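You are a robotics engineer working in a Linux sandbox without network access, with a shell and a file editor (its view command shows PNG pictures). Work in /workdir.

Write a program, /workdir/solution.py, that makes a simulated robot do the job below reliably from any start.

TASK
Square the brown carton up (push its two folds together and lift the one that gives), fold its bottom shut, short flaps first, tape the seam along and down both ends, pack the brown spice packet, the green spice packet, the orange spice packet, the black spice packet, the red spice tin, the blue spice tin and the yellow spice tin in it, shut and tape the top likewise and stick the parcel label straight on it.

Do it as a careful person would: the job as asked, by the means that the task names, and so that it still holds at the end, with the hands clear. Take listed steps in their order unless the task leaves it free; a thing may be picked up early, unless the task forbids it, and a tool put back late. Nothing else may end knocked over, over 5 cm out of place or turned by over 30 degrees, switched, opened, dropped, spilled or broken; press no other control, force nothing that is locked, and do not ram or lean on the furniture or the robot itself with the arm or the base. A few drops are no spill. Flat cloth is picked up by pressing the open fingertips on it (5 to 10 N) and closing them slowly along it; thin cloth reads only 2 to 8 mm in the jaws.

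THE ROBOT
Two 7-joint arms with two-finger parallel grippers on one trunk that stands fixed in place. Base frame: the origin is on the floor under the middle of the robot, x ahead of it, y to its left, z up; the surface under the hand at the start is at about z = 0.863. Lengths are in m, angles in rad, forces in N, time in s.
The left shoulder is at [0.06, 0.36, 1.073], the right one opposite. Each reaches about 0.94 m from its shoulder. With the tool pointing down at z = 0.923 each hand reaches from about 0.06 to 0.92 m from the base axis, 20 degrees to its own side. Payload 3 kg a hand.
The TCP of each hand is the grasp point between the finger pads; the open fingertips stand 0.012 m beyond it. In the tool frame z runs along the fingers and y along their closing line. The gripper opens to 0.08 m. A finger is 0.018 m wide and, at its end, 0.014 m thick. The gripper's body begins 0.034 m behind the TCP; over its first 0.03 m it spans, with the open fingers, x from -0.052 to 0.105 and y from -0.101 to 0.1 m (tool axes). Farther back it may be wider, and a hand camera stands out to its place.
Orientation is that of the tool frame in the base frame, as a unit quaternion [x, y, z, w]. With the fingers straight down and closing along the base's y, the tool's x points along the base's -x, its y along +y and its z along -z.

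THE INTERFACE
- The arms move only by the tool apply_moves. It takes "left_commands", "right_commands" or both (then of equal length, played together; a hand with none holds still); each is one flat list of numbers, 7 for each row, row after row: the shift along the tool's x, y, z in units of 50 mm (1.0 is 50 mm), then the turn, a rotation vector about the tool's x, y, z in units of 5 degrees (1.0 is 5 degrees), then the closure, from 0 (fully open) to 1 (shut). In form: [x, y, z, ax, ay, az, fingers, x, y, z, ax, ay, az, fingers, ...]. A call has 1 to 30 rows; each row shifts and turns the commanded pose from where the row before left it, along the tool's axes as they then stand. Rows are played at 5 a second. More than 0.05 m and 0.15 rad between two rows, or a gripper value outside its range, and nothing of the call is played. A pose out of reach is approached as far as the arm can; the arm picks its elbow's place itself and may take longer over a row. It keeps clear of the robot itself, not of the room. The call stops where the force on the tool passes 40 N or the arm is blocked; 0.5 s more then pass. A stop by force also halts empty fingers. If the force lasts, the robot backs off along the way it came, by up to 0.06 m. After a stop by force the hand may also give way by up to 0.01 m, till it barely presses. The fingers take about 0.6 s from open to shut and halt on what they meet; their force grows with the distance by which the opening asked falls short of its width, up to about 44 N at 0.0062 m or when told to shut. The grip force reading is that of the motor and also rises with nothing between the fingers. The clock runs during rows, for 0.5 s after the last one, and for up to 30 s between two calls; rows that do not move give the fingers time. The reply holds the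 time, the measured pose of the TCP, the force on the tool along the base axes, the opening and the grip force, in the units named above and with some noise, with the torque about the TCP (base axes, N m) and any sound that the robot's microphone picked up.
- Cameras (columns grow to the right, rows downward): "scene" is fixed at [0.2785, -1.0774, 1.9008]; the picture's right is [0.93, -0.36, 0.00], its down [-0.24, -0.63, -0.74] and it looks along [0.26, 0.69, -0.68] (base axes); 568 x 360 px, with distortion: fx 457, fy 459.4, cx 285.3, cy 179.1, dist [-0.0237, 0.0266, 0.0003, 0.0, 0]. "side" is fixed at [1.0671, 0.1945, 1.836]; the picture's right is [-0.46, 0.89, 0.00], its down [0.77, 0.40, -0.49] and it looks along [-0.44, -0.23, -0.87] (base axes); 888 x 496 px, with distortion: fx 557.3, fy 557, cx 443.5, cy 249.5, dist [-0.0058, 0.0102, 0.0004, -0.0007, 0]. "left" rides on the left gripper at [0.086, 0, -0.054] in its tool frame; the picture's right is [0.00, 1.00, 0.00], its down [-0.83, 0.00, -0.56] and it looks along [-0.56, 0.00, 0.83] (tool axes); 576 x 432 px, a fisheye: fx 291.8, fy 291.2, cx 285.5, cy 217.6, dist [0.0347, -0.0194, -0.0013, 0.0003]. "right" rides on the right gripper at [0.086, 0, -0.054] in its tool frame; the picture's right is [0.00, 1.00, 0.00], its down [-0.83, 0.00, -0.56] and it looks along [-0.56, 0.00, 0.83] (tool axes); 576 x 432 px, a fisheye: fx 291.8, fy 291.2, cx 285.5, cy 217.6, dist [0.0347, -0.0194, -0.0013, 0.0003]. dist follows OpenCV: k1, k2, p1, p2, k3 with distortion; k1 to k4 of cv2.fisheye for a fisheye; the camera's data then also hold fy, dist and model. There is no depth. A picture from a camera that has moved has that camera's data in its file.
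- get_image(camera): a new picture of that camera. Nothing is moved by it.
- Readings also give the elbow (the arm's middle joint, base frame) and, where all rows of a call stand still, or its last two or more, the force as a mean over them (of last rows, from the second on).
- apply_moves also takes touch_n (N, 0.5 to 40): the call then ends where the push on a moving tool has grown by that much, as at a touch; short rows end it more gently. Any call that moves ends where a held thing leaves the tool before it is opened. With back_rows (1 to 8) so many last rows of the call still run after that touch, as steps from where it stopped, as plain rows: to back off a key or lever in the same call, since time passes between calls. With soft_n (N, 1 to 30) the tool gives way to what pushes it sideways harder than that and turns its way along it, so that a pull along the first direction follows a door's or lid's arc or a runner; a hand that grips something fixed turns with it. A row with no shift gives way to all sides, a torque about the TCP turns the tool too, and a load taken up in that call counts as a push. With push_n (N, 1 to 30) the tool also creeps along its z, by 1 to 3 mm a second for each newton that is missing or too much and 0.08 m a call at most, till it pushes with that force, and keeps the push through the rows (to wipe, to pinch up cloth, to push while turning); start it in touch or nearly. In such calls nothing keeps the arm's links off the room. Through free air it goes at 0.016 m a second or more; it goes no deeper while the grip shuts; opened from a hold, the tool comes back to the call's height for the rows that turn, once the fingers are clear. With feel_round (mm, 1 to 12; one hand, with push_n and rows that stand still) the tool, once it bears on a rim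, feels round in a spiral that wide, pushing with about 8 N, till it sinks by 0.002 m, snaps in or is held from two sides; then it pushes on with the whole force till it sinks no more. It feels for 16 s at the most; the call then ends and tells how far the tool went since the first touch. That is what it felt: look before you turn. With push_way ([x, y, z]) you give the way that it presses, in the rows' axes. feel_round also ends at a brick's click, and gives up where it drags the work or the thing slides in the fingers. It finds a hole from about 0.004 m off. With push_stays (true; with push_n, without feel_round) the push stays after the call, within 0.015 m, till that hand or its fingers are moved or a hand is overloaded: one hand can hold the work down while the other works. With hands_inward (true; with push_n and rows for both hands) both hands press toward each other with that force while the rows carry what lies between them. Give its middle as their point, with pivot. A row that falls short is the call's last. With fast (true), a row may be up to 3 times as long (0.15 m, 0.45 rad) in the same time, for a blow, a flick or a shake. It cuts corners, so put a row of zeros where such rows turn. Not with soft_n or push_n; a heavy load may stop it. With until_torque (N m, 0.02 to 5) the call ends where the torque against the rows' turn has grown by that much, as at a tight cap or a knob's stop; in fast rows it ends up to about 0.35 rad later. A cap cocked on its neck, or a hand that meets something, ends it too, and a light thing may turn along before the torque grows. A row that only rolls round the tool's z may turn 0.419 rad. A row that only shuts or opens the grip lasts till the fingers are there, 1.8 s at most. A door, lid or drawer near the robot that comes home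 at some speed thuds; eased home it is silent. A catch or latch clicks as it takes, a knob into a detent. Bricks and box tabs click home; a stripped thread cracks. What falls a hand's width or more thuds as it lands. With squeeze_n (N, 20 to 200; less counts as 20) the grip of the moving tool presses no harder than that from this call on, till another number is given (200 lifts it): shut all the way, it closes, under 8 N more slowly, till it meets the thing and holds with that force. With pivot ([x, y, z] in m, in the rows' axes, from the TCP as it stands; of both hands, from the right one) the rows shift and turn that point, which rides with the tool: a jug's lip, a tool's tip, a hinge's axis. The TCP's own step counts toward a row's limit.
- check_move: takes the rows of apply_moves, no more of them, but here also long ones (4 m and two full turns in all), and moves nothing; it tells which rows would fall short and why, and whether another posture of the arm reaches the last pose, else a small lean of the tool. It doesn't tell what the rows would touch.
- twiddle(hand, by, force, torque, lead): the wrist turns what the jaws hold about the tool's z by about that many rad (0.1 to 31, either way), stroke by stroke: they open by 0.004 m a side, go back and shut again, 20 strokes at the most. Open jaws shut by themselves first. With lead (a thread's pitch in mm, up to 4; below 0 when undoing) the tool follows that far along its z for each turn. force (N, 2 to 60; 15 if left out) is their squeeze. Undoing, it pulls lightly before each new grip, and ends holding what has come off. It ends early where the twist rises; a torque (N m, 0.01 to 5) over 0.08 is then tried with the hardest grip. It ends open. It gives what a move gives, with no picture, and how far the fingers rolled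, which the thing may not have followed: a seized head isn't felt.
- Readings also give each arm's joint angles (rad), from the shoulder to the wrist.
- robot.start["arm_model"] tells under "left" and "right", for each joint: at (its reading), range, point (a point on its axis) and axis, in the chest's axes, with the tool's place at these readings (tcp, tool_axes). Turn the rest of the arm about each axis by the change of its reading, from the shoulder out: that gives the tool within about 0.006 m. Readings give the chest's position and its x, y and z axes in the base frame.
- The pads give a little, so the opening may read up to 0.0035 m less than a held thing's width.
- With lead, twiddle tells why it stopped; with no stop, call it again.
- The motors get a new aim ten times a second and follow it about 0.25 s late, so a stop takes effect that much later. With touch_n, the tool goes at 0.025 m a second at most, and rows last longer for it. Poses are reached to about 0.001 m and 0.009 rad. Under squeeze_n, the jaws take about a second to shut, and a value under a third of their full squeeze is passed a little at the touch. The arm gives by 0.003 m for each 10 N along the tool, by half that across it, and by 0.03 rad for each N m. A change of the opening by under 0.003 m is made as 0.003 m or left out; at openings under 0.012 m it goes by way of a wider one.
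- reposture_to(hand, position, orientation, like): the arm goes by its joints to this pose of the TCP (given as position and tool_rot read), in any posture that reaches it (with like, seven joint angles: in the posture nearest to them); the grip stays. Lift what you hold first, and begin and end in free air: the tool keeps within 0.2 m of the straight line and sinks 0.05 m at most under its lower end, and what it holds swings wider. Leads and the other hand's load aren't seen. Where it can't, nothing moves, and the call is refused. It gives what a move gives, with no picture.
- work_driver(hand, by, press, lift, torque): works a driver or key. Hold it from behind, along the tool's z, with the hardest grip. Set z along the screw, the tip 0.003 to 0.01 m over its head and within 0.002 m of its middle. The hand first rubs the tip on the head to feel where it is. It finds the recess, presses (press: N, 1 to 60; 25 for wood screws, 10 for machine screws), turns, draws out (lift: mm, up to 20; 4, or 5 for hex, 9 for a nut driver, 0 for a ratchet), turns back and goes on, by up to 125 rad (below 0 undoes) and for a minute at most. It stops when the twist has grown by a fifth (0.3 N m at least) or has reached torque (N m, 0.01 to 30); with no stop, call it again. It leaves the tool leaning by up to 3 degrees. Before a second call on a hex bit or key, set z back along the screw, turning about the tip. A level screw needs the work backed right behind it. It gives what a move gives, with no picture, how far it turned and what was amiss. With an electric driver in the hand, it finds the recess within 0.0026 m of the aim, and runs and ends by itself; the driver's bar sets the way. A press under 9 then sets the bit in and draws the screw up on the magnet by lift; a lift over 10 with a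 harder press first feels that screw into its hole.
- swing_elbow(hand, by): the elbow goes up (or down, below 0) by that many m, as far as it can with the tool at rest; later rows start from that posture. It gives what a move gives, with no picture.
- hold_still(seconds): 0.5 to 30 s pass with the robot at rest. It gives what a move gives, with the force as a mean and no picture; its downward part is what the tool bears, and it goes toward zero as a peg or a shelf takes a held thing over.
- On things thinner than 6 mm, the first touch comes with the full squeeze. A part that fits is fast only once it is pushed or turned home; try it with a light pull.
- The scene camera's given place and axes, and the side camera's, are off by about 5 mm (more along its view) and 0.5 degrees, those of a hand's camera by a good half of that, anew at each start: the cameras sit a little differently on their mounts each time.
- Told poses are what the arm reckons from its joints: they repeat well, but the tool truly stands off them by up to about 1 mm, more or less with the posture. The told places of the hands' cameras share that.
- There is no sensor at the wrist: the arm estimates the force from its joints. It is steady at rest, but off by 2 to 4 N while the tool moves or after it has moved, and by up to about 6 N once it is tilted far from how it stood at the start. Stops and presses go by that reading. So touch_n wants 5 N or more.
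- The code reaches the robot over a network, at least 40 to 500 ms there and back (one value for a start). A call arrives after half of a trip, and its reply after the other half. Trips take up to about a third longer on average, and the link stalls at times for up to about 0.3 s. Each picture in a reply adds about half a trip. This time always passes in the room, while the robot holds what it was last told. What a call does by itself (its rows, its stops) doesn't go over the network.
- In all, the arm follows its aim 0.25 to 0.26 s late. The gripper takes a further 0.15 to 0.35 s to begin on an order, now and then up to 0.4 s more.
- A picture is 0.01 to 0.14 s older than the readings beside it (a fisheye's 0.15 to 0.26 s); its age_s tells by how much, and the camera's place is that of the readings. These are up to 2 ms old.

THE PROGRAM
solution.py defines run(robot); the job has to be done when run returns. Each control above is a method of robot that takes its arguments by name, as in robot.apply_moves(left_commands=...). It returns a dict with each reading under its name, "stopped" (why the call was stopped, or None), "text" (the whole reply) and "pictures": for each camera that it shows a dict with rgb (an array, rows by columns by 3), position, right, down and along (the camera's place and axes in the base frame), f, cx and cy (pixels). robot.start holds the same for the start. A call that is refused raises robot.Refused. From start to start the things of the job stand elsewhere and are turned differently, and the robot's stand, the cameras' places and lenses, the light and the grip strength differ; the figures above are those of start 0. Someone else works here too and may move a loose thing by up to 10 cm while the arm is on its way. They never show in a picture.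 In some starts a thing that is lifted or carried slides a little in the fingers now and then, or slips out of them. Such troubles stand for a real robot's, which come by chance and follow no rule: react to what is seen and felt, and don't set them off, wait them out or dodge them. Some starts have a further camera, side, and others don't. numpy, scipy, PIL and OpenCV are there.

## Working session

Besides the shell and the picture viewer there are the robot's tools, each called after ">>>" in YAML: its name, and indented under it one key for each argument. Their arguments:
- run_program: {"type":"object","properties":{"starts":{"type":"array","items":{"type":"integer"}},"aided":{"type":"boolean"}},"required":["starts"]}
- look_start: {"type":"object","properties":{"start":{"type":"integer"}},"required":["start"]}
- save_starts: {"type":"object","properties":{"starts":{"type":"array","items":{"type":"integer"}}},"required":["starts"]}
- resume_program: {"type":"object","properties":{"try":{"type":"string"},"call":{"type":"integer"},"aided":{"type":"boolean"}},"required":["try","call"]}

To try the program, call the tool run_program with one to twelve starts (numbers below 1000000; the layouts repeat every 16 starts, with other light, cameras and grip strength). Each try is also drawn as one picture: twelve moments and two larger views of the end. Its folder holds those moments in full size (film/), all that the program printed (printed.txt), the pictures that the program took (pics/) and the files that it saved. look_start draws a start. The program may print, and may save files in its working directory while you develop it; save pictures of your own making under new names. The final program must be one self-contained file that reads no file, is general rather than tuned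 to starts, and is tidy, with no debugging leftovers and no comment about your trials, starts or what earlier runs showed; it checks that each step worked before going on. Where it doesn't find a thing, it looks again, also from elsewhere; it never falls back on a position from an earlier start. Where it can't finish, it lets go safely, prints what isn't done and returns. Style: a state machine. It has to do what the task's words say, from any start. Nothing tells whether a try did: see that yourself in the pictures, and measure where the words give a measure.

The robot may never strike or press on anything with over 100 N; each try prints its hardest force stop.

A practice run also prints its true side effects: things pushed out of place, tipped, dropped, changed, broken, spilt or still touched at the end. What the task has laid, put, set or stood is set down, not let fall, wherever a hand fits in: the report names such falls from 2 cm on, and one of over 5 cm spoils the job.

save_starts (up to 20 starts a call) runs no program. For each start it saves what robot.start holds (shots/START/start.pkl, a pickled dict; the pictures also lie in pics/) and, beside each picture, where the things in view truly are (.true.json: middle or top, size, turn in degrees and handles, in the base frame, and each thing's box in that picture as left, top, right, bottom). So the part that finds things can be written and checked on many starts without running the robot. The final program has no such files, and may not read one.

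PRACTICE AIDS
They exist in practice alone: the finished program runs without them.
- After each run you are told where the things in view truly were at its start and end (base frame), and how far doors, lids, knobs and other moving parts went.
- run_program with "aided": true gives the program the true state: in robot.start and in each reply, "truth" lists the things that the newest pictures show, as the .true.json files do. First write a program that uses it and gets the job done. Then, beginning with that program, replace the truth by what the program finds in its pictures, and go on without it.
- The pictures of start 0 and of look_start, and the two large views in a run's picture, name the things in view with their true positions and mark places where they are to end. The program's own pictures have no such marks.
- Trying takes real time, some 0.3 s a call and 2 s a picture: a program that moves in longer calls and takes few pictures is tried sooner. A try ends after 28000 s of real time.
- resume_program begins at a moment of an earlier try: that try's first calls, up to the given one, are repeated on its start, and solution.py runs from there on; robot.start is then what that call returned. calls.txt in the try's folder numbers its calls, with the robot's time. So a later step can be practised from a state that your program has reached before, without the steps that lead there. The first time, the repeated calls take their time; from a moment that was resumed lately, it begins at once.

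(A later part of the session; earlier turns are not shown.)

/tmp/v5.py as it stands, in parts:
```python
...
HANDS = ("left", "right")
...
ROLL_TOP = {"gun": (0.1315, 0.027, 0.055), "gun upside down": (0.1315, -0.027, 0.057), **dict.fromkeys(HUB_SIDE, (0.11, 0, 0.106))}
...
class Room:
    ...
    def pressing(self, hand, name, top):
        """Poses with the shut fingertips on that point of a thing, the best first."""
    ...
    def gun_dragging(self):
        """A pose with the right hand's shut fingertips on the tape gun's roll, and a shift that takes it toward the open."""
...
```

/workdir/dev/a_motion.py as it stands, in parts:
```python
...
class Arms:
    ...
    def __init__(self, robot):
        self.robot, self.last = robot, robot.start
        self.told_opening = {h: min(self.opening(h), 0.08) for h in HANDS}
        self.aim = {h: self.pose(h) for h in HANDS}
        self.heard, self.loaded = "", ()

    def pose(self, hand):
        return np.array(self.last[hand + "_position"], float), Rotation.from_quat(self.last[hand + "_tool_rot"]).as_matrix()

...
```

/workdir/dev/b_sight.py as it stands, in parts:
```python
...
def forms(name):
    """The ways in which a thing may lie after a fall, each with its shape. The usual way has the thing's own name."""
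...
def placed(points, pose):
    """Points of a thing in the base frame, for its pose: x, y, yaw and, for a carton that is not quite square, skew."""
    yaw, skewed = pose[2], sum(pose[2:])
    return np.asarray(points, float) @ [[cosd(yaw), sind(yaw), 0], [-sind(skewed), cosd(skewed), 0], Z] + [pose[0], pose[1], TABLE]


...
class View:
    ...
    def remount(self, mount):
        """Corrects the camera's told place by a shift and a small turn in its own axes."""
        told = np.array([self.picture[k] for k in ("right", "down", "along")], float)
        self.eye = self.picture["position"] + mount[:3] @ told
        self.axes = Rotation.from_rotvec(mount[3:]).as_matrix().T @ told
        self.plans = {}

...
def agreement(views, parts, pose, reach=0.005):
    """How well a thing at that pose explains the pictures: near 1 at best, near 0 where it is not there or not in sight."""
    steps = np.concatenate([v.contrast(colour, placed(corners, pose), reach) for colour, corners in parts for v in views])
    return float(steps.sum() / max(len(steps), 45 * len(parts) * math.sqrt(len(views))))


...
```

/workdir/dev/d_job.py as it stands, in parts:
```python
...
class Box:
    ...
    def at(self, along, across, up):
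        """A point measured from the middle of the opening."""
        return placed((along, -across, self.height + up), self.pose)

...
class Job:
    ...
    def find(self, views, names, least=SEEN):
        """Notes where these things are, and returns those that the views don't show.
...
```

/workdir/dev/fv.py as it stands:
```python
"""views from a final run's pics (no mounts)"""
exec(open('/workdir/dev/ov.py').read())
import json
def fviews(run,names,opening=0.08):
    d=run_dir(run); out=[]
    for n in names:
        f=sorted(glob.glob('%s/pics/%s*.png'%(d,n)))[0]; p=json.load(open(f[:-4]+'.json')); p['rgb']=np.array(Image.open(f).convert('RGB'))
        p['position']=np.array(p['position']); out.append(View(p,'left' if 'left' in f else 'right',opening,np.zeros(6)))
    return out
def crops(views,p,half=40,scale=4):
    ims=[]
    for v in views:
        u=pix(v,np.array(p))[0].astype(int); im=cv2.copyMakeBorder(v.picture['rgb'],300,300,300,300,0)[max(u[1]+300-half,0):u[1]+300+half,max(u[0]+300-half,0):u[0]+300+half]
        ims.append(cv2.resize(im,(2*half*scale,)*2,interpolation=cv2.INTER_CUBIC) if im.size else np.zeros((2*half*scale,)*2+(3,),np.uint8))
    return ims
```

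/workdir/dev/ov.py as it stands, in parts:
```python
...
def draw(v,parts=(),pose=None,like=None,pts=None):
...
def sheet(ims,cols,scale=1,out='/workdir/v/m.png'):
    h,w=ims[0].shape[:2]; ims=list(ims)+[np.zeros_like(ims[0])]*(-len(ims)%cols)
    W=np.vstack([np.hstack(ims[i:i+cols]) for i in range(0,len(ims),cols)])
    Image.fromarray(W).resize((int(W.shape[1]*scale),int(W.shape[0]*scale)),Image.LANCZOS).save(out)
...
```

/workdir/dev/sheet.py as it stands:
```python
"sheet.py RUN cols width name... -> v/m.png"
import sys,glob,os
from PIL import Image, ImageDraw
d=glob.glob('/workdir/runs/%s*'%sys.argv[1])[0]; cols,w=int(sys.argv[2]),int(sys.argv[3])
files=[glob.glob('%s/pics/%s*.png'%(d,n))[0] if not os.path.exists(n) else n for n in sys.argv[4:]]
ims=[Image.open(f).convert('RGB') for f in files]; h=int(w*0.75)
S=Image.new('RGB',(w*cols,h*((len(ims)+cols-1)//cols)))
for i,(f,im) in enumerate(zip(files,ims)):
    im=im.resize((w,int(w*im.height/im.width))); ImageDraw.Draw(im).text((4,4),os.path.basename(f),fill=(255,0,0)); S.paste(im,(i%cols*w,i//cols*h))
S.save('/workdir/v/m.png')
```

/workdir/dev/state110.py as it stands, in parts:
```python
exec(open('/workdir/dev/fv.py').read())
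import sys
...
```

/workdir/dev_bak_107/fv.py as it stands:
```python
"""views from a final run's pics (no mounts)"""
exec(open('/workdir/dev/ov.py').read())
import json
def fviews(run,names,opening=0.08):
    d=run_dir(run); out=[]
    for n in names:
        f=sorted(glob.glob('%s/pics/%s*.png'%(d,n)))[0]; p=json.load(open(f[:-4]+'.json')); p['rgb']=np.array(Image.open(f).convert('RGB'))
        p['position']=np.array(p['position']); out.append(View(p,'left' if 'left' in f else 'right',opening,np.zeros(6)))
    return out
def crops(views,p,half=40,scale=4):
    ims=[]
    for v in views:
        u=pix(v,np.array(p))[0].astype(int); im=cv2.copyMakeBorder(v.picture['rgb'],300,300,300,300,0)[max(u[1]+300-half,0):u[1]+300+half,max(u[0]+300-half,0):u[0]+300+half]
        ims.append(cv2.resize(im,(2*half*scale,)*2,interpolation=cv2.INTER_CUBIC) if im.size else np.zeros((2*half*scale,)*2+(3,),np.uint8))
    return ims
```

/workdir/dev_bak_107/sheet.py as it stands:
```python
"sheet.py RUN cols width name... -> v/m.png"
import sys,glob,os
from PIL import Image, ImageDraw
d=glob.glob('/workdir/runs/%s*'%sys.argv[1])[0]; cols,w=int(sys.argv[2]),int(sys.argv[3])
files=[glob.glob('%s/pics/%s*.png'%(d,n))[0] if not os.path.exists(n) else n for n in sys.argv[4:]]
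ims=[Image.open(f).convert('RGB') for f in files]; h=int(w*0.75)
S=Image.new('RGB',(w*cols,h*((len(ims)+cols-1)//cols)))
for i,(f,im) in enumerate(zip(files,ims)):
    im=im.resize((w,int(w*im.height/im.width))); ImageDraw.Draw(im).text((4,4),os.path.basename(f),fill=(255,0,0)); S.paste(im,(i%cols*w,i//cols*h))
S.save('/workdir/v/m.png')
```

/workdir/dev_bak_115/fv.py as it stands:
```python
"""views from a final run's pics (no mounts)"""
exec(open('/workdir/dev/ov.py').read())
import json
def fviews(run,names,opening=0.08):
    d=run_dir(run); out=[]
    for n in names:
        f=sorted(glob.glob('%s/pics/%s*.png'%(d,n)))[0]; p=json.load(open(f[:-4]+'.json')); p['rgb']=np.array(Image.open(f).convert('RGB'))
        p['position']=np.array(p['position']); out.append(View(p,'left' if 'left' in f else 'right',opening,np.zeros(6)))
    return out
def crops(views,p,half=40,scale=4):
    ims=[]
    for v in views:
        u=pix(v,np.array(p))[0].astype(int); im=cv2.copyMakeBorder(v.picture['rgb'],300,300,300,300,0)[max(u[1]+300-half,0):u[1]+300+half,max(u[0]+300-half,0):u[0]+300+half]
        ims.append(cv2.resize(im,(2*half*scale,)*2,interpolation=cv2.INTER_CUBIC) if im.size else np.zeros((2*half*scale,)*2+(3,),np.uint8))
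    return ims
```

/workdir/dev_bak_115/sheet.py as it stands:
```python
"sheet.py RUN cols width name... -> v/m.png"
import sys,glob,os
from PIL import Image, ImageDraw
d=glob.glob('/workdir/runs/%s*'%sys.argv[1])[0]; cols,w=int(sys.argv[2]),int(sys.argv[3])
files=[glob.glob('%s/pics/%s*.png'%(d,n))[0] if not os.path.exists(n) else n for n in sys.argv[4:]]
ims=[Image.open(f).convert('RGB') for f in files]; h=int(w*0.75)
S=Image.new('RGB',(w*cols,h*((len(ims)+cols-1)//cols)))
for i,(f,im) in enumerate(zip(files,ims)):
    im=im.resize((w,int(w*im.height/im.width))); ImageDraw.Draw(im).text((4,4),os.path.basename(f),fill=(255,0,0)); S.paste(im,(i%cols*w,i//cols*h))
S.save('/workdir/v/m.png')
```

>>> resume_program:
  try: "116_start110"
  call: 431

```text
start 110: the program ran to its end; ended at 1952 s after 245 calls; force stops 0; side effects: none; picture: runs/121_start110/film.png
truly, at the start (base frame, m): brown carton middle [0.636, -0.056, 0.865], turned -80.0 degrees; spice packet middle [0.773, 0.138, 0.882], turned 167.0 degrees; brown carton inside top [0.593, -0.064, 0.951], turned -80.0 degrees; spice packet middle [0.828, 0.215, 0.882], turned 14.0 degrees; spice packet middle [0.415, 0.107, 0.882], turned 137.0 degrees; spice packet middle [0.704, 0.316, 0.882], turned -113.0 degrees; spice tin middle [0.676, 0.222, 0.882], turned -61.0 degrees; spice tin middle [0.581, 0.179, 0.882], turned -94.0 degrees; spice tin middle [0.561, 0.303, 0.882], turned -105.0 degrees; parcel label middle [0.676, -0.613, 0.938], turned -89.0 degrees; brown carton back wall middle [0.666, -0.223, 0.875], turned to 178.0 degrees (shut 90.0, open 0.0); brown carton back bottom flap middle [0.574, -0.24, 0.875], turned to 0.0 degrees (shut 90.0, open 0.0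); brown carton right wall middle [0.672, -0.258, 0.868], turned to 2.0 degrees (shut 90.0, open 0.0); brown carton back top flap middle [0.758, -0.207, 0.875], turned to 0.0 degrees (shut 90.0, open 0.0); brown carton right bottom flap middle [0.584, -0.274, 0.868], turned to -0.0 degrees (shut 90.0, open 0.0); brown carton left wall middle [0.63, -0.022, 0.872], turned to 2.0 degrees (shut 90.0, open 0.0)
truly, at the end (base frame, m): brown carton middle [0.532, -0.066, 0.915], turned 176.0 degrees; parcel label middle [0.676, -0.613, 0.938], turned -89.0 degrees; brown carton back top flap middle [0.54, 0.073, 0.992], turned to 52.9 degrees (shut 90.0, open 0.0); brown carton right top flap middle [0.459, 0.027, 0.964], turned to 87.8 degrees (shut 90.0, open 0.0); brown carton front top flap middle [0.534, -0.031, 0.992], turned to 52.8 degrees (shut 90.0, open 0.0); brown carton back wall middle [0.542, 0.108, 0.915], turned to 90.4 degrees (shut 90.0, open 0.0); brown carton left top flap middle [0.615, 0.015, 0.964], turned to 87.8 degrees (shut 90.0, open 0.0); brown carton right wall middle [0.415, 0.029, 0.915], turned to 89.6 degrees (shut 90.0, open 0.0)
truly, parts that move: brown carton back wall turns from 90 (shut) to 0 (open) degrees: 178 at the start, 90.4 to 178 on the way, 90.4 at the end; brown carton back bottom flap turns from 90 (shut) to 0 (open) degrees: 0 at the start, 0 to 0 on the way, 0 at the end; brown carton right wall turns from 90 (shut) to 0 (open) degrees: 2 at the start, 2 to 89.6 on the way, 89.6 at the end; brown carton back top flap turns from 90 (shut) to 0 (open) degrees: 0 at the start, 0 to 90.3 on the way, 52.9 at the end; brown carton right bottom flap turns from 90 (shut) to 0 (open) degrees: -0 at the start, -0 to -0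 on the way, -0 at the end; brown carton left wall turns from 90 (shut) to 0 (open) degrees: 2 at the start, 2 to 89.6 on the way, 89.6 at the end; brown carton right top flap turns from 90 (shut) to 0 (open) degrees: 90 at the start, 87.8 to 90 on the way, 87.8 at the end; brown carton front top flap turns from 90 (shut) to 0 (open) degrees: 90.3 at the start, 52.8 to 90.3 on the way, 52.8 at the end
slid True
[0.7343 0.0121 1.2008] 0.026 [ 1.2 -0.8 -7.3] None
[ 0.4691 -0.2449  1.2131] 0.026 [ 0.9 -2.  -4.3] None
[ 0.4976 -0.3196  0.9484] 0.026 [-0.7 -0.4 -5. ] None
[ 0.5001 -0.3208  0.9481] 0.026 [-1.5 -0.6 -3.6] None
[ 0.5001 -0.3202  0.8893] 0.026 [ 0.7 -0.9 -3.1] None
[ 0.5026 -0.3202  1.1867] 0.04 [-0.8 -0.4 -1.1] None
[ 0.5025 -0.3203  1.1868] 0.04 [ 0.1  0.  -0.2] None
[ 0.4936 -0.3205  1.2264] 0.0552 [ 0.5 -0.7 -1.2] None
[ 0.4938 -0.3204  1.2261] 0.0552 [ 1.1 -1.6 -0.5] None
[ 0.4937 -0.3204  1.2261] 0.0552 [ 1.1 -1.6 -0.5] None
tape: the held thing has slipped out
tape: there is no room to shift: gun
tape: there is no room to shift: gun
tape: there is no room to shift: gun
tape: there is no room to shift: gun
tape: there is no room to shift: gun
tape: there is no room to shift: gun
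tape: there is no room to shift: gun
tape: there is no room to shift: gun
tape: there is no room to shift: gun
tape: there is no room to shift: gun
Not done: tape the top; stick the label on straight; see that the tape gun is in its place.
```

View /workdir/v/a.png

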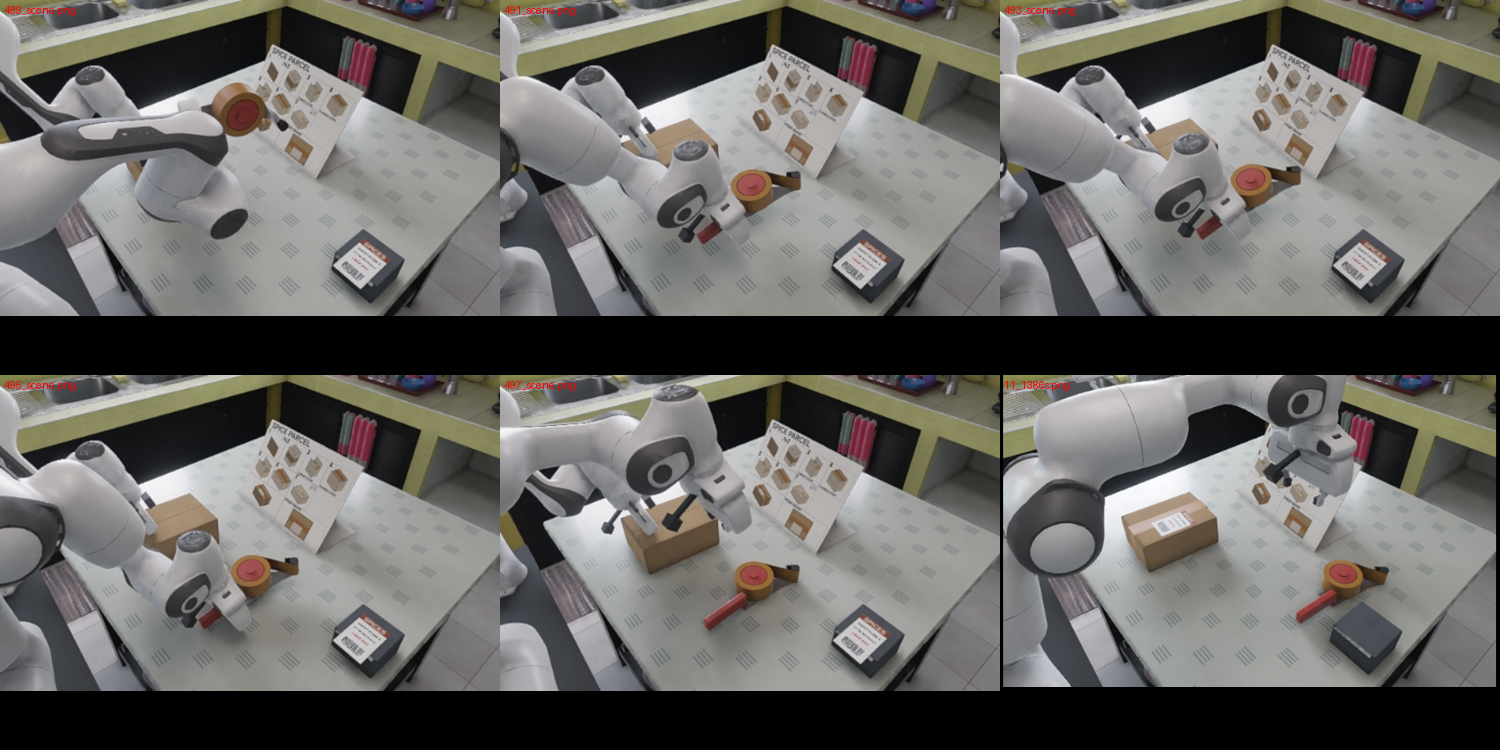

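```bash
cd /workdir; cp final_v4.py solution.py; ls runs/121_start110/pics/*.png | xargs -n1 basename | head -42 | tr '\n' ' '; ls runs/121_start110/film; python3 dev/sheet.py 121_start110 2 568 $(ls runs/121_start110/film/* | tail -1) $(ls runs/121_start110/pics/*_right.png | tail -4 | head -3)
```

```text
487_right.png 488_right.png 490_scene.png 492_scene.png 494_scene.png 496_scene.png 498_scene.png 500_scene.png 502_scene.png 504_scene.png 506_scene.png 508_scene.png 510_left.png 511_right.png 513_right.png 515_right.png 524_right.png 526_right.png 529_left.png 530_right.png 535_right.png 538_right.png 549_left.png 550_right.png 552_right.png 554_right.png 557_right.png 559_right.png 561_left.png 562_right.png 570_left.png 571_right.png 573_right.png 575_right.png 577_right.png 579_right.png 581_left.png 582_right.png 589_left.png 590_right.png 592_right.png 594_right.png 00_939s.png
01_951s.png
02_958s.png
03_966s.png
04_971s.png
05_973s.png
06_1094s.png
07_1252s.png
08_1426s.png
09_1601s.png
10_1778s.png
11_1952s.pngxargs: basename: terminated by signal 13
```

View /workdir/v/m.png

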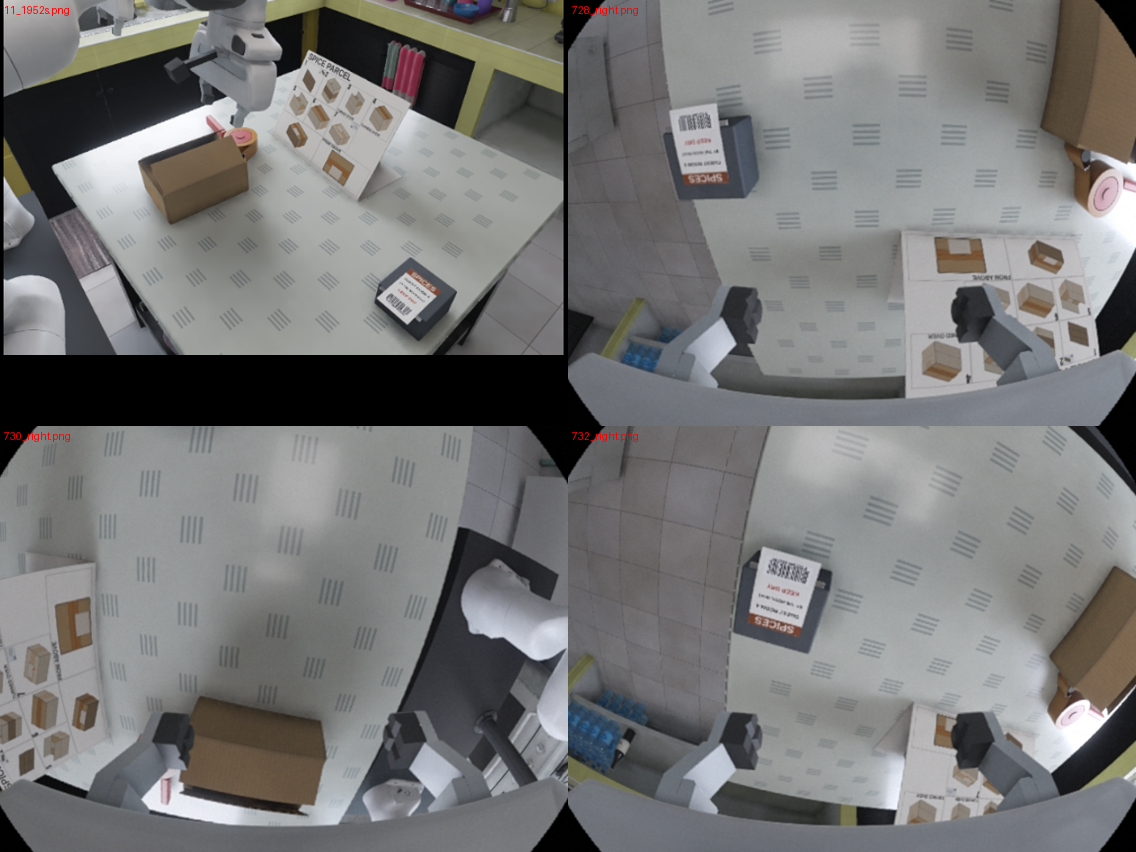

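```bash
cd /workdir; cat dev/gunplan.py; cat > /tmp/t.py <<'E'
exec(open('/workdir/dev/fv.py').read()); exec(open('/tmp/st.txt').read())
class Rb: start={h+k:v for h in HANDS for k,v in (('_opening',0.08),('_position',[0,0,0]),('_tool_rot',[0,1,0,0]))}
job=restored(Rb); room=job.room; room.at['open']=np.array([0.539,0.02,176.]); job.lifted={'gun'}
for names in (['552_right','554_right'],['552_right','554_right','557_right','559_right'],['552_right','554_right','557_right','559_right','561_left','562_right']):
    vs=fviews('121_start110',names)
    for v in vs: v.remount(job.mounts[v.hand])
    print(job.find(vs,['gun']),room.at['gun'],room.form['gun'],agreement(vs,forms('gun')[room.form['gun']],room.at['gun']))
top=ROLL_TOP[room.form['gun']]; print(placed(top,room.at['gun']),[len(room.pressing(h,'gun',top)) for h in HANDS], room.gun_dragging())
E
python3 /tmp/t.py
```

```text
"gunplan.py: random gun poses -> can the planners bring it home?"
exec(open('/workdir/dev/lib.py').read())
import pickle,time
L=pickle.load(open('/workdir/v/layouts2.pkl','rb'))
def setup(k):
    room=Room(); at,room.corner=L[k]; room.at={n:np.array(at[n]) for n in FIXED}; room.at['open']=np.array(SHUT_AT); room.form={n:n for n in SHAPES}; return room
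def bring(room,goal,fits,o):
    for _ in range(10):
        pose,form=room.at['gun'],room.form['gun']
        wanted=goal if form=='gun' else room.righting_place()
        there=math.dist(pose[:2],wanted[:2])<0.025 and abs(wrap(pose[2]-wanted[2]))<12
        if form in HUB_SIDE and room.gun_tipping(pose): room.form['gun']='gun'; o.append('tip')
        elif form=='gun upside down' and there: room.form['gun']='gun'; room.at['gun']=gun_in_the_open(0); o.append('over')
        elif form=='gun' and there and fits(pose): return True
        elif steps:=room.gun_slide(wanted):
            Q=steps[-1][1]@steps[0][1].T; p=Q@(np.array([*pose[:2],0])-steps[0][0]*[1,1,0])+steps[-1][0]; room.at['gun']=np.array([*p[:2],pose[2]+heading(Q@X)]); o.append('slide%d'%len(steps))
        else:
            plan=room.gun_dragging()
            if plan is None: o.append('NONE'); return False
            room.at['gun']=pose+plan[2]; o.append('drag%.2f'%np.linalg.norm(plan[2]))
    return False
if sys.argv[1]=='0':
  for k in range(16):
    room=setup(k); home=room.at['gun']; o=[]; print(k,bring(room,room.gun_stand(home),room.can_take_gun,o),bring(room,home,lambda p:True,o),*o)
else:
  g=np.random.default_rng(1); n=0; bad=0
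  while n<int(sys.argv[1]):
    k=g.integers(16); room=setup(k); home=room.at['gun']; goal=room.gun_stand(home); yaw=g.uniform(0,360); c=np.array([g.uniform(0.3,0.9),g.uniform(-0.55,0.12)])
    pose=np.array([*(c-0.11*(turn(Z,yaw)@X)[:2]),yaw]); room.form['gun']=f=g.choice(['gun','gun','gun upside down','gun on its roll','gun on its roller'])
    if room.clearance(room.gun_rim(pose),gun=None)<0.003 or room.on_table(room.gun_rim(pose)).min()<-0.05: continue
    n+=1; room.at['gun']=pose; o=[]; t=time.time(); ok=bring(room,goal,room.can_take_gun,o); bad+=not ok
    if not ok or len(o)>6: print(k,f[4:],c.round(2),round(yaw),ok,*o,room.at['gun'].round(2),'%.0fs'%(time.time()-t))
  print('bad',bad)
['gun'] [ 0.6803 -0.4719 -3.3628] gun 0.0
['gun'] [ 0.6803 -0.4719 -3.3628] gun 0.0
[] [7.27668931e-01 2.21364898e-01 2.47480409e+02] gun on its roll 0.25706350803375244
[0.68553901 0.11975255 0.969     ] [1, 0] None
```

```bash
cd /workdir; cat >> /tmp/t.py <<'E'
vs=fviews('121_start110',['554_right','561_left','549_left','562_right'])
for v in vs: v.remount(job.mounts[v.hand])
ims=[draw(v,forms('gun')[room.form['gun']],room.at['gun']) for v in vs[:3]]+[draw(v,like='red') for v in vs[:3]]
sheet(ims,3,0.9)
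E
python3 /tmp/t.py | tail -1
```

```text
[0.68553901 0.11975255 0.969     ] [1, 0] None
```

View /workdir/v/m.png

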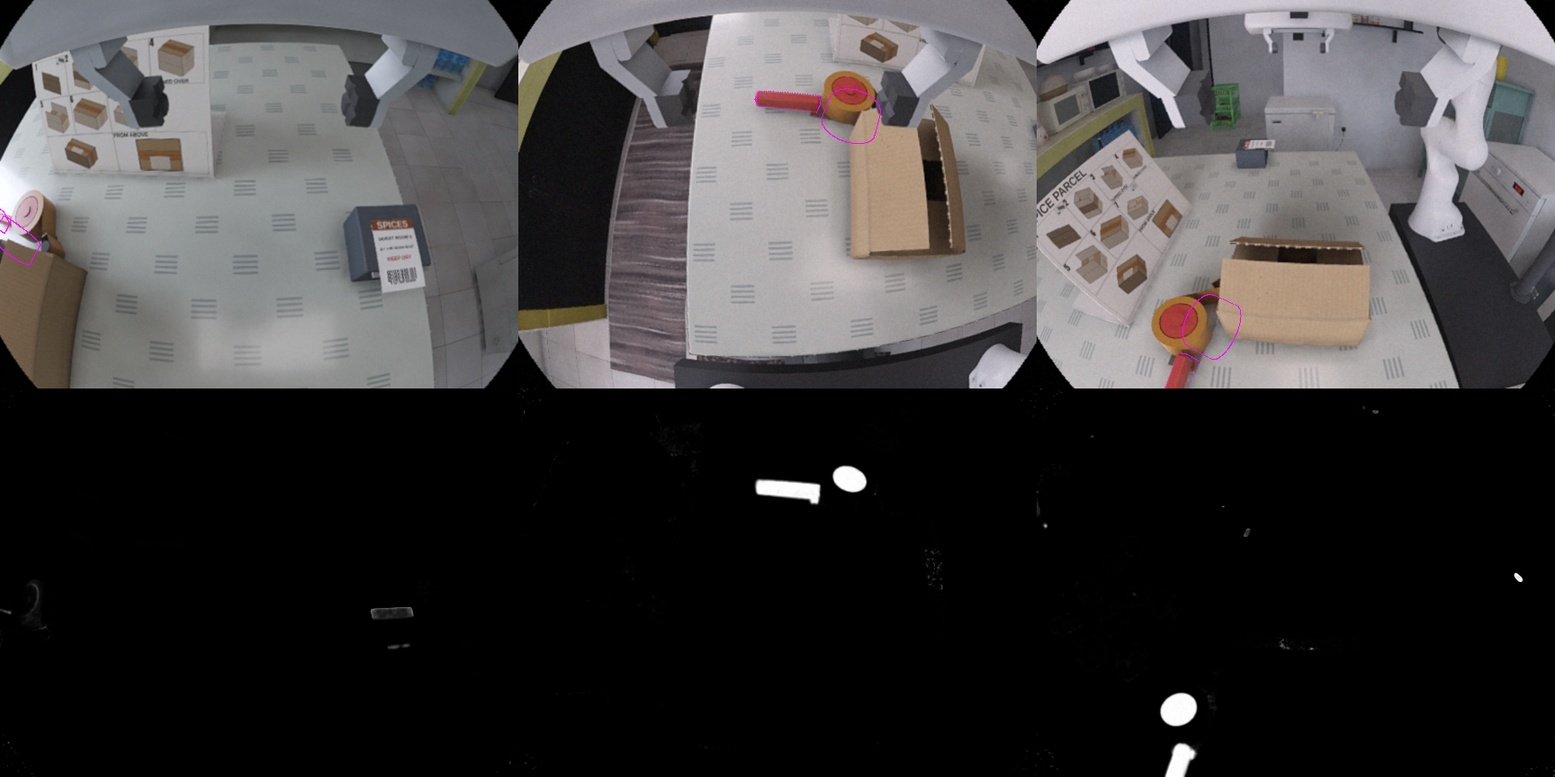

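```bash
cd /workdir && ls && cmp solution.py final_v4.py && echo same && wc -l solution.py
```

```text
__pycache__
dev
dev_bak_097
dev_bak_107
dev_bak_115
final_v1.py
final_v2.py
final_v3.py
final_v4.py
pics
runs
shots
solution.py
start0
v
same
1828 solution.py
```

```bash
cd /workdir && cat dev/[a-y]_*.py > /tmp/v5.py && diff final_v4.py /tmp/v5.py
```

```text
318a319,320
> # A shadow can draw a peak of the coarse search aside, so the fine search tries these places round it.
> AROUND = [0.014 * ring * turn(Z, a) @ X for ring, step in enumerate((360, 60, 30)) for a in range(0, 360, step)]
436c438
<     return float(steps.sum() / max(len(steps), 45 * len(parts)))
---
>     return float(steps.sum() / max(len(steps), 45 * len(parts) * math.sqrt(len(views))))
466c468
<         starts = [(*AREA[i, j, :2], yaw) + shift for yaw in yaws for shift in (0 * X, *(0.014 * turn(Z, a) @ X for a in range(0, 360, 60)))]
---
>         starts = [(*AREA[i, j, :2], yaw) + shift for yaw in yaws for shift in AROUND]
1553a1556,1560
>     def gun_has_slid(self):
>         """Whether the hand's camera sees past the end of the red handle, which fills the top of its picture in a proper grip."""
>         red, green, _ = self.view("right").picture["rgb"][:60, 260:340].mean((0, 1))
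>         return green > 0.8 * red + 10
> 
1562a1570,1571
>         if self.gun_has_slid():
>             raise Trouble("the tape gun has slid in the fingers")
1598c1607,1608
<         arms, (p, R) = self.arms, self.gun_grasp()
---
>         """Lays the gun where it was taken from. One that has slid in the fingers would trail, so it is laid down in the open."""
>         arms = self.arms
1600c1610,1612
<         start = arms.aim["right"][0]
---
>         if slid := self.gun_has_slid():
>             self.room.at["gun"] = (GATE - GUN_GRIP) * [1, 1, 0]
>         start, (p, R) = arms.aim["right"][0], self.gun_grasp()
1609a1622,1623
>         if slid:
>             raise Trouble("the tape gun has slid in the fingers")
```

```bash
cd /workdir && wc dev/[a-y]_*.py && sed -n 150,330p dev/b_sight.py
```

```text
   223   1315  10223 dev/a_motion.py
   307   2354  18019 dev/b_sight.py
   346   2875  21338 dev/c_room.py
   966   6320  52241 dev/d_job.py
  1842  12864 101821 total
    def screened(self, points):
        """Whether the lines of sight to these points pass through the carton."""
        eye, ends = ((p - placed((0, 0, 0), self.screen)) @ turn(Z, self.screen[2]) for p in (self.eye, points))
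        low, high = ((np.array(corner) - eye) / (ends - eye) for corner in ((-HALF_L, -HALF_W, -1), (HALF_L, HALF_W, 0.185)))
        return np.minimum(low, high).max(-1) < np.minimum(np.maximum(low, high).min(-1), 1)

    def likeness(self, colour):
        """From 0 to 1 for each pixel. Several colours stand for a pattern of them."""
        if colour not in self.maps:
            if isinstance(colour, tuple):
                like = cv2.morphologyEx(np.max([self.likeness(one) for one in colour], axis=0), cv2.MORPH_CLOSE, np.ones((7, 7)))
            elif colour in HUES:
                hue, spread, full = HUES[colour]
                like = np.exp(-0.5 * (wrap(self.hue - hue) / spread) ** 2) * ramp(self.saturation, 0.05, full)
                like = like * (ramp(self.saturation, 0.75, 0.5) if colour in ("card", "brass") else 1)
            elif colour == "black":
                like = cv2.morphologyEx(ramp(self.value, 0.75, 0.27) * ramp(self.saturation, 0.45, 0.25), cv2.MORPH_CLOSE, np.ones((7, 7)))
            elif colour == "dark":
                like = ramp(self.value, 0.75, 0.4) * ramp(self.saturation, 0.45, 0.25)
            elif colour == "bright":
                like = ramp(self.value, 0.55, 0.85) * ramp(self.saturation, 0.28, 0.12)
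            elif colour == "pale":
                like = ramp(self.value, 0.35, 0.6) * ramp(self.saturation, 0.28, 0.12)
            else:
                like = 1 - self.likeness("dark")
            self.maps[colour] = np.float32(like)
        return self.maps[colour]

    def learn(self, colour, points):
        """Takes all that differs from the usual colour at these points as a colour of its own."""
        hue, saturation = (np.nanmedian(self.sample(channel, points)) for channel in (self.hue, self.saturation))
        self.maps[colour] = np.float32(1 - np.exp(-0.5 * ((wrap(self.hue - hue) / 7) ** 2 + ((self.saturation - saturation) / 0.12) ** 2)))

    def contrast(self, colour, corners, reach):
        """Round the outline of a convex part: by how much more of its colour there is just inside than just outside."""
        ahead = corners.mean(0) - self.eye
        plane = tool(ahead, self.axes[0])[:, :2]
        rays = corners - self.eye
        flat = rays @ plane * (ahead @ ahead / np.maximum(rays @ ahead, 1e-3))[:, None]
        hull = flat[cv2.convexHull(np.float32(flat), returnPoints=False)[:, 0]]
        edges = np.roll(hull, -1, axis=0) - hull
        lengths = np.linalg.norm(edges, axis=1) + 1e-9
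        ends = np.cumsum(lengths)
        along = (np.arange(90) + 0.5) / 90 * ends[-1]
        k = np.searchsorted(ends, along)
        way = edges[k] / lengths[k, None]
        points = hull[k] + way * (along - ends[k] + lengths[k])[:, None]
        offsets = reach * np.array([-7, -5, -3, -1, 1, 3, 5, 7])[:, None, None] / 8
        values = self.sample(self.likeness(colour), self.eye + ahead + (points + offsets * way[:, ::-1] * [1, -1]) @ plane.T)
        steps = values[:4].mean(0) - values[4:].mean(0)
        return steps[~np.isnan(steps)]


def plan(views, colour, height):
    """A map, seen from above, of where a colour shows at some height over the table."""
    for v in views:
        if (colour, height) not in v.plans:
            v.plans[colour, height] = v.sample(v.likeness(colour), AREA + height * Z)
    maps = np.array([v.plans[colour, height] for v in views])
    return np.nansum(maps, axis=0) / np.maximum((~np.isnan(maps)).sum(0), 1).astype(np.float32)


def agreement(views, parts, pose, reach=0.005):
    """How well a thing at that pose explains the pictures: near 1 at best, near 0 where it is not there or not in sight."""
    steps = np.concatenate([v.contrast(colour, placed(corners, pose), reach) for colour, corners in parts for v in views])
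    return float(steps.sum() / max(len(steps), 45 * len(parts) * math.sqrt(len(views))))


def refine(views, parts, pose, spread=0.012):
    """The pose near this one that explains the pictures best, and its agreement."""
    size = max(np.ptp(np.vstack([c for _, c in parts])[:, :2], axis=0)) / 2
    for reach in np.geomspace(spread, 0.005, 2 if spread < 0.02 else 3):
        simplex = np.vstack([pose, pose + np.diag([reach, reach] + [math.degrees(reach / size)] * (len(pose) - 2)) * 0.6])
        best = minimize(lambda p: -agreement(views, parts, p, reach), pose, method="Nelder-Mead",
                        options={"initial_simplex": simplex, "xatol": 0.1, "fatol": 0.001, "maxfev": 30 * len(pose)})
        pose = best.x
    return pose, -best.fun


def search(views, parts, yaws, where):
    """The best pose for a thing among the cells `where`, and its agreement."""
    scores = []
    for yaw in yaws:
        total = 0
        for colour, corners in parts:
            cells = placed(corners, (0, 0, yaw))[:, 1::-1] / CELL
            n = int(abs(cells).max()) + 6
            inside = cv2.fillConvexPoly(np.zeros((2 * n + 1, 2 * n + 1), np.float32), cv2.convexHull(np.int32(np.round(cells + n))), 1)
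            round_it = cv2.dilate(inside, np.ones((7, 7))) - inside
            height = round(float(corners[:, 2].max() if len(corners) > 6 else corners[:, 2].mean()), 3)
            total = total + cv2.filter2D(plan(views, colour, height), -1, inside / inside.sum() - round_it / round_it.sum())
        scores.append(total)
    best, found = np.where(where, np.max(scores, axis=0), -9), []
    while len(found) < (2 if any(a > 0.25 for _, a in found) else 8):
        i, j = np.unravel_index(np.argmax(best), best.shape)
        starts = [(*AREA[i, j, :2], yaw) + shift for yaw in yaws for shift in AROUND]
        pose, score = refine(views, parts, max(starts, key=lambda pose: agreement(views, parts, pose, 0.012)))
        found.append((pose, score * (np.linalg.norm(AREA[where][:, :2] - pose[:2], axis=1).min() < 0.008)))
        best[max(i - 10, 0):i + 11, max(j - 10, 0):j + 11] = -9
    return max(found, key=lambda f: f[1])


def likeliest(views, name, ways):
    """The pose, agreement and form of the best of these ways to lie, each as (form, shape, cells). An odd one has to fit better."""
    fits = [(*search(views, parts, YAWS.get(form, YAWS[name]), where), form) for form, parts, where in ways if np.any(where)]
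    return max(((pose, score - 0.08 * (name in ITEMS and form != name), form) for pose, score, form in fits), key=lambda fit: fit[1])


def find_mounts(views):
    """How the two cameras truly sit on the hands: so that all views agree on where the table's pattern lies."""
    step = 0.0015
    cells = np.stack(np.meshgrid(np.arange(0.25, 0.95, step), np.arange(-0.6, 0.45, step), [TABLE], indexing="ij"), -1)[:, :, 0]
    patterns, bare = [], []
    for v in views:
        value = np.nan_to_num(v.sample(v.value, cells)) + 0.01
        patterns.append(np.uint8(np.clip(128 + 400 * (value / cv2.GaussianBlur(value, (0, 0), 8) - 1), 0, 255)))
        bare.append(cv2.erode(np.uint8(v.sample(v.likeness("pale"), cells) > 0.5), np.ones((25, 25))))
    pairs = []
    for a, b in itertools.combinations(range(len(views)), 2):
        here = cv2.goodFeaturesToTrack(patterns[a], 40, 0.1, 25, mask=bare[a] & bare[b], blockSize=15)
        if here is not None:
            there, found, _ = cv2.calcOpticalFlowPyrLK(patterns[a], patterns[b], here, None, winSize=(27, 27), maxLevel=2)
            ends = [cells[0, 0] + step * p[found > 0] @ np.array([Y, X]) for p in (here, there)]
            pairs.append([(views[k], (p - views[k].eye) @ views[k].axes.T) for k, p in zip((a, b), ends)])

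    def misfit(sigmas):
        mounts = dict(zip(HANDS, sigmas.reshape(2, 6) * np.repeat([0.003, 0.005], 3)))
        for v in views:
            v.remount(mounts[v.hand])
        gaps = [np.subtract(*(v.cast(v.eye + rays @ v.axes) for v, rays in pair))[:, :2].ravel() for pair in pairs]
        return np.concatenate([sigmas, *(g / 0.001 for g in gaps)]), mounts

    return misfit(least_squares(lambda s: misfit(s)[0], np.zeros(12), loss="cauchy").x)[1]


def table_corner(views):
    """The pose of the table's near left corner, from where its bright top ends."""
    ahead, aside = np.arange(0.13, 0.85, CELL), np.arange(-0.3, 0.6, CELL)
    cells, best = np.stack(np.meshgrid(ahead, aside, [0], indexing="ij"), -1)[:, :, 0], (-np.inf, None)
    for yaw in range(-6, 7):
        bright = np.array([v.sample(v.likeness("bright"), placed(cells, (0, 0, yaw))) for v in views])
        bright = np.nansum(bright, axis=0) / np.maximum((~np.isnan(bright)).sum(0), 1)
        near = np.convolve(bright[:, aside < 0.3].mean(1), [1, 1, 1, 0, -1, -1, -1], "same") * (ahead > 0.15) * (ahead < 0.34)
        left = np.convolve(bright[ahead > 0.35].mean(0), [-1, -1, -1, 0, 1, 1, 1], "same") * (aside > 0.3)
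        corner = placed((ahead[near.argmax()], aside[left.argmax()], 0), (0, 0, yaw))
        best = max(best, (near.max() + left.max(), (*corner[:2], yaw)), key=lambda b: b[0])
    return best[1]


def slotted_end(views, pose):
    """The flat carton's pose, turned so that its x runs from the narrow upper wall to the wide one."""
    slots = np.array([(-0.033, y, 0.009) for y in np.linspace(0.06, 0.125, 8) for y in (y, -y)])

    def shade(yaw):
        across = placed(slots, (*pose[:2], yaw)) + np.linspace(-0.008, 0.008, 9)[:, None, None] * (turn(Z, yaw) @ X)
        values = np.hstack([v.sample(v.value, across) for v in views])
        return np.nanmean(values.min(0) / values.max(0))
    return np.array([*pose[:2], wrap(min((pose[2], pose[2] + 180), key=shade), -90)])
```

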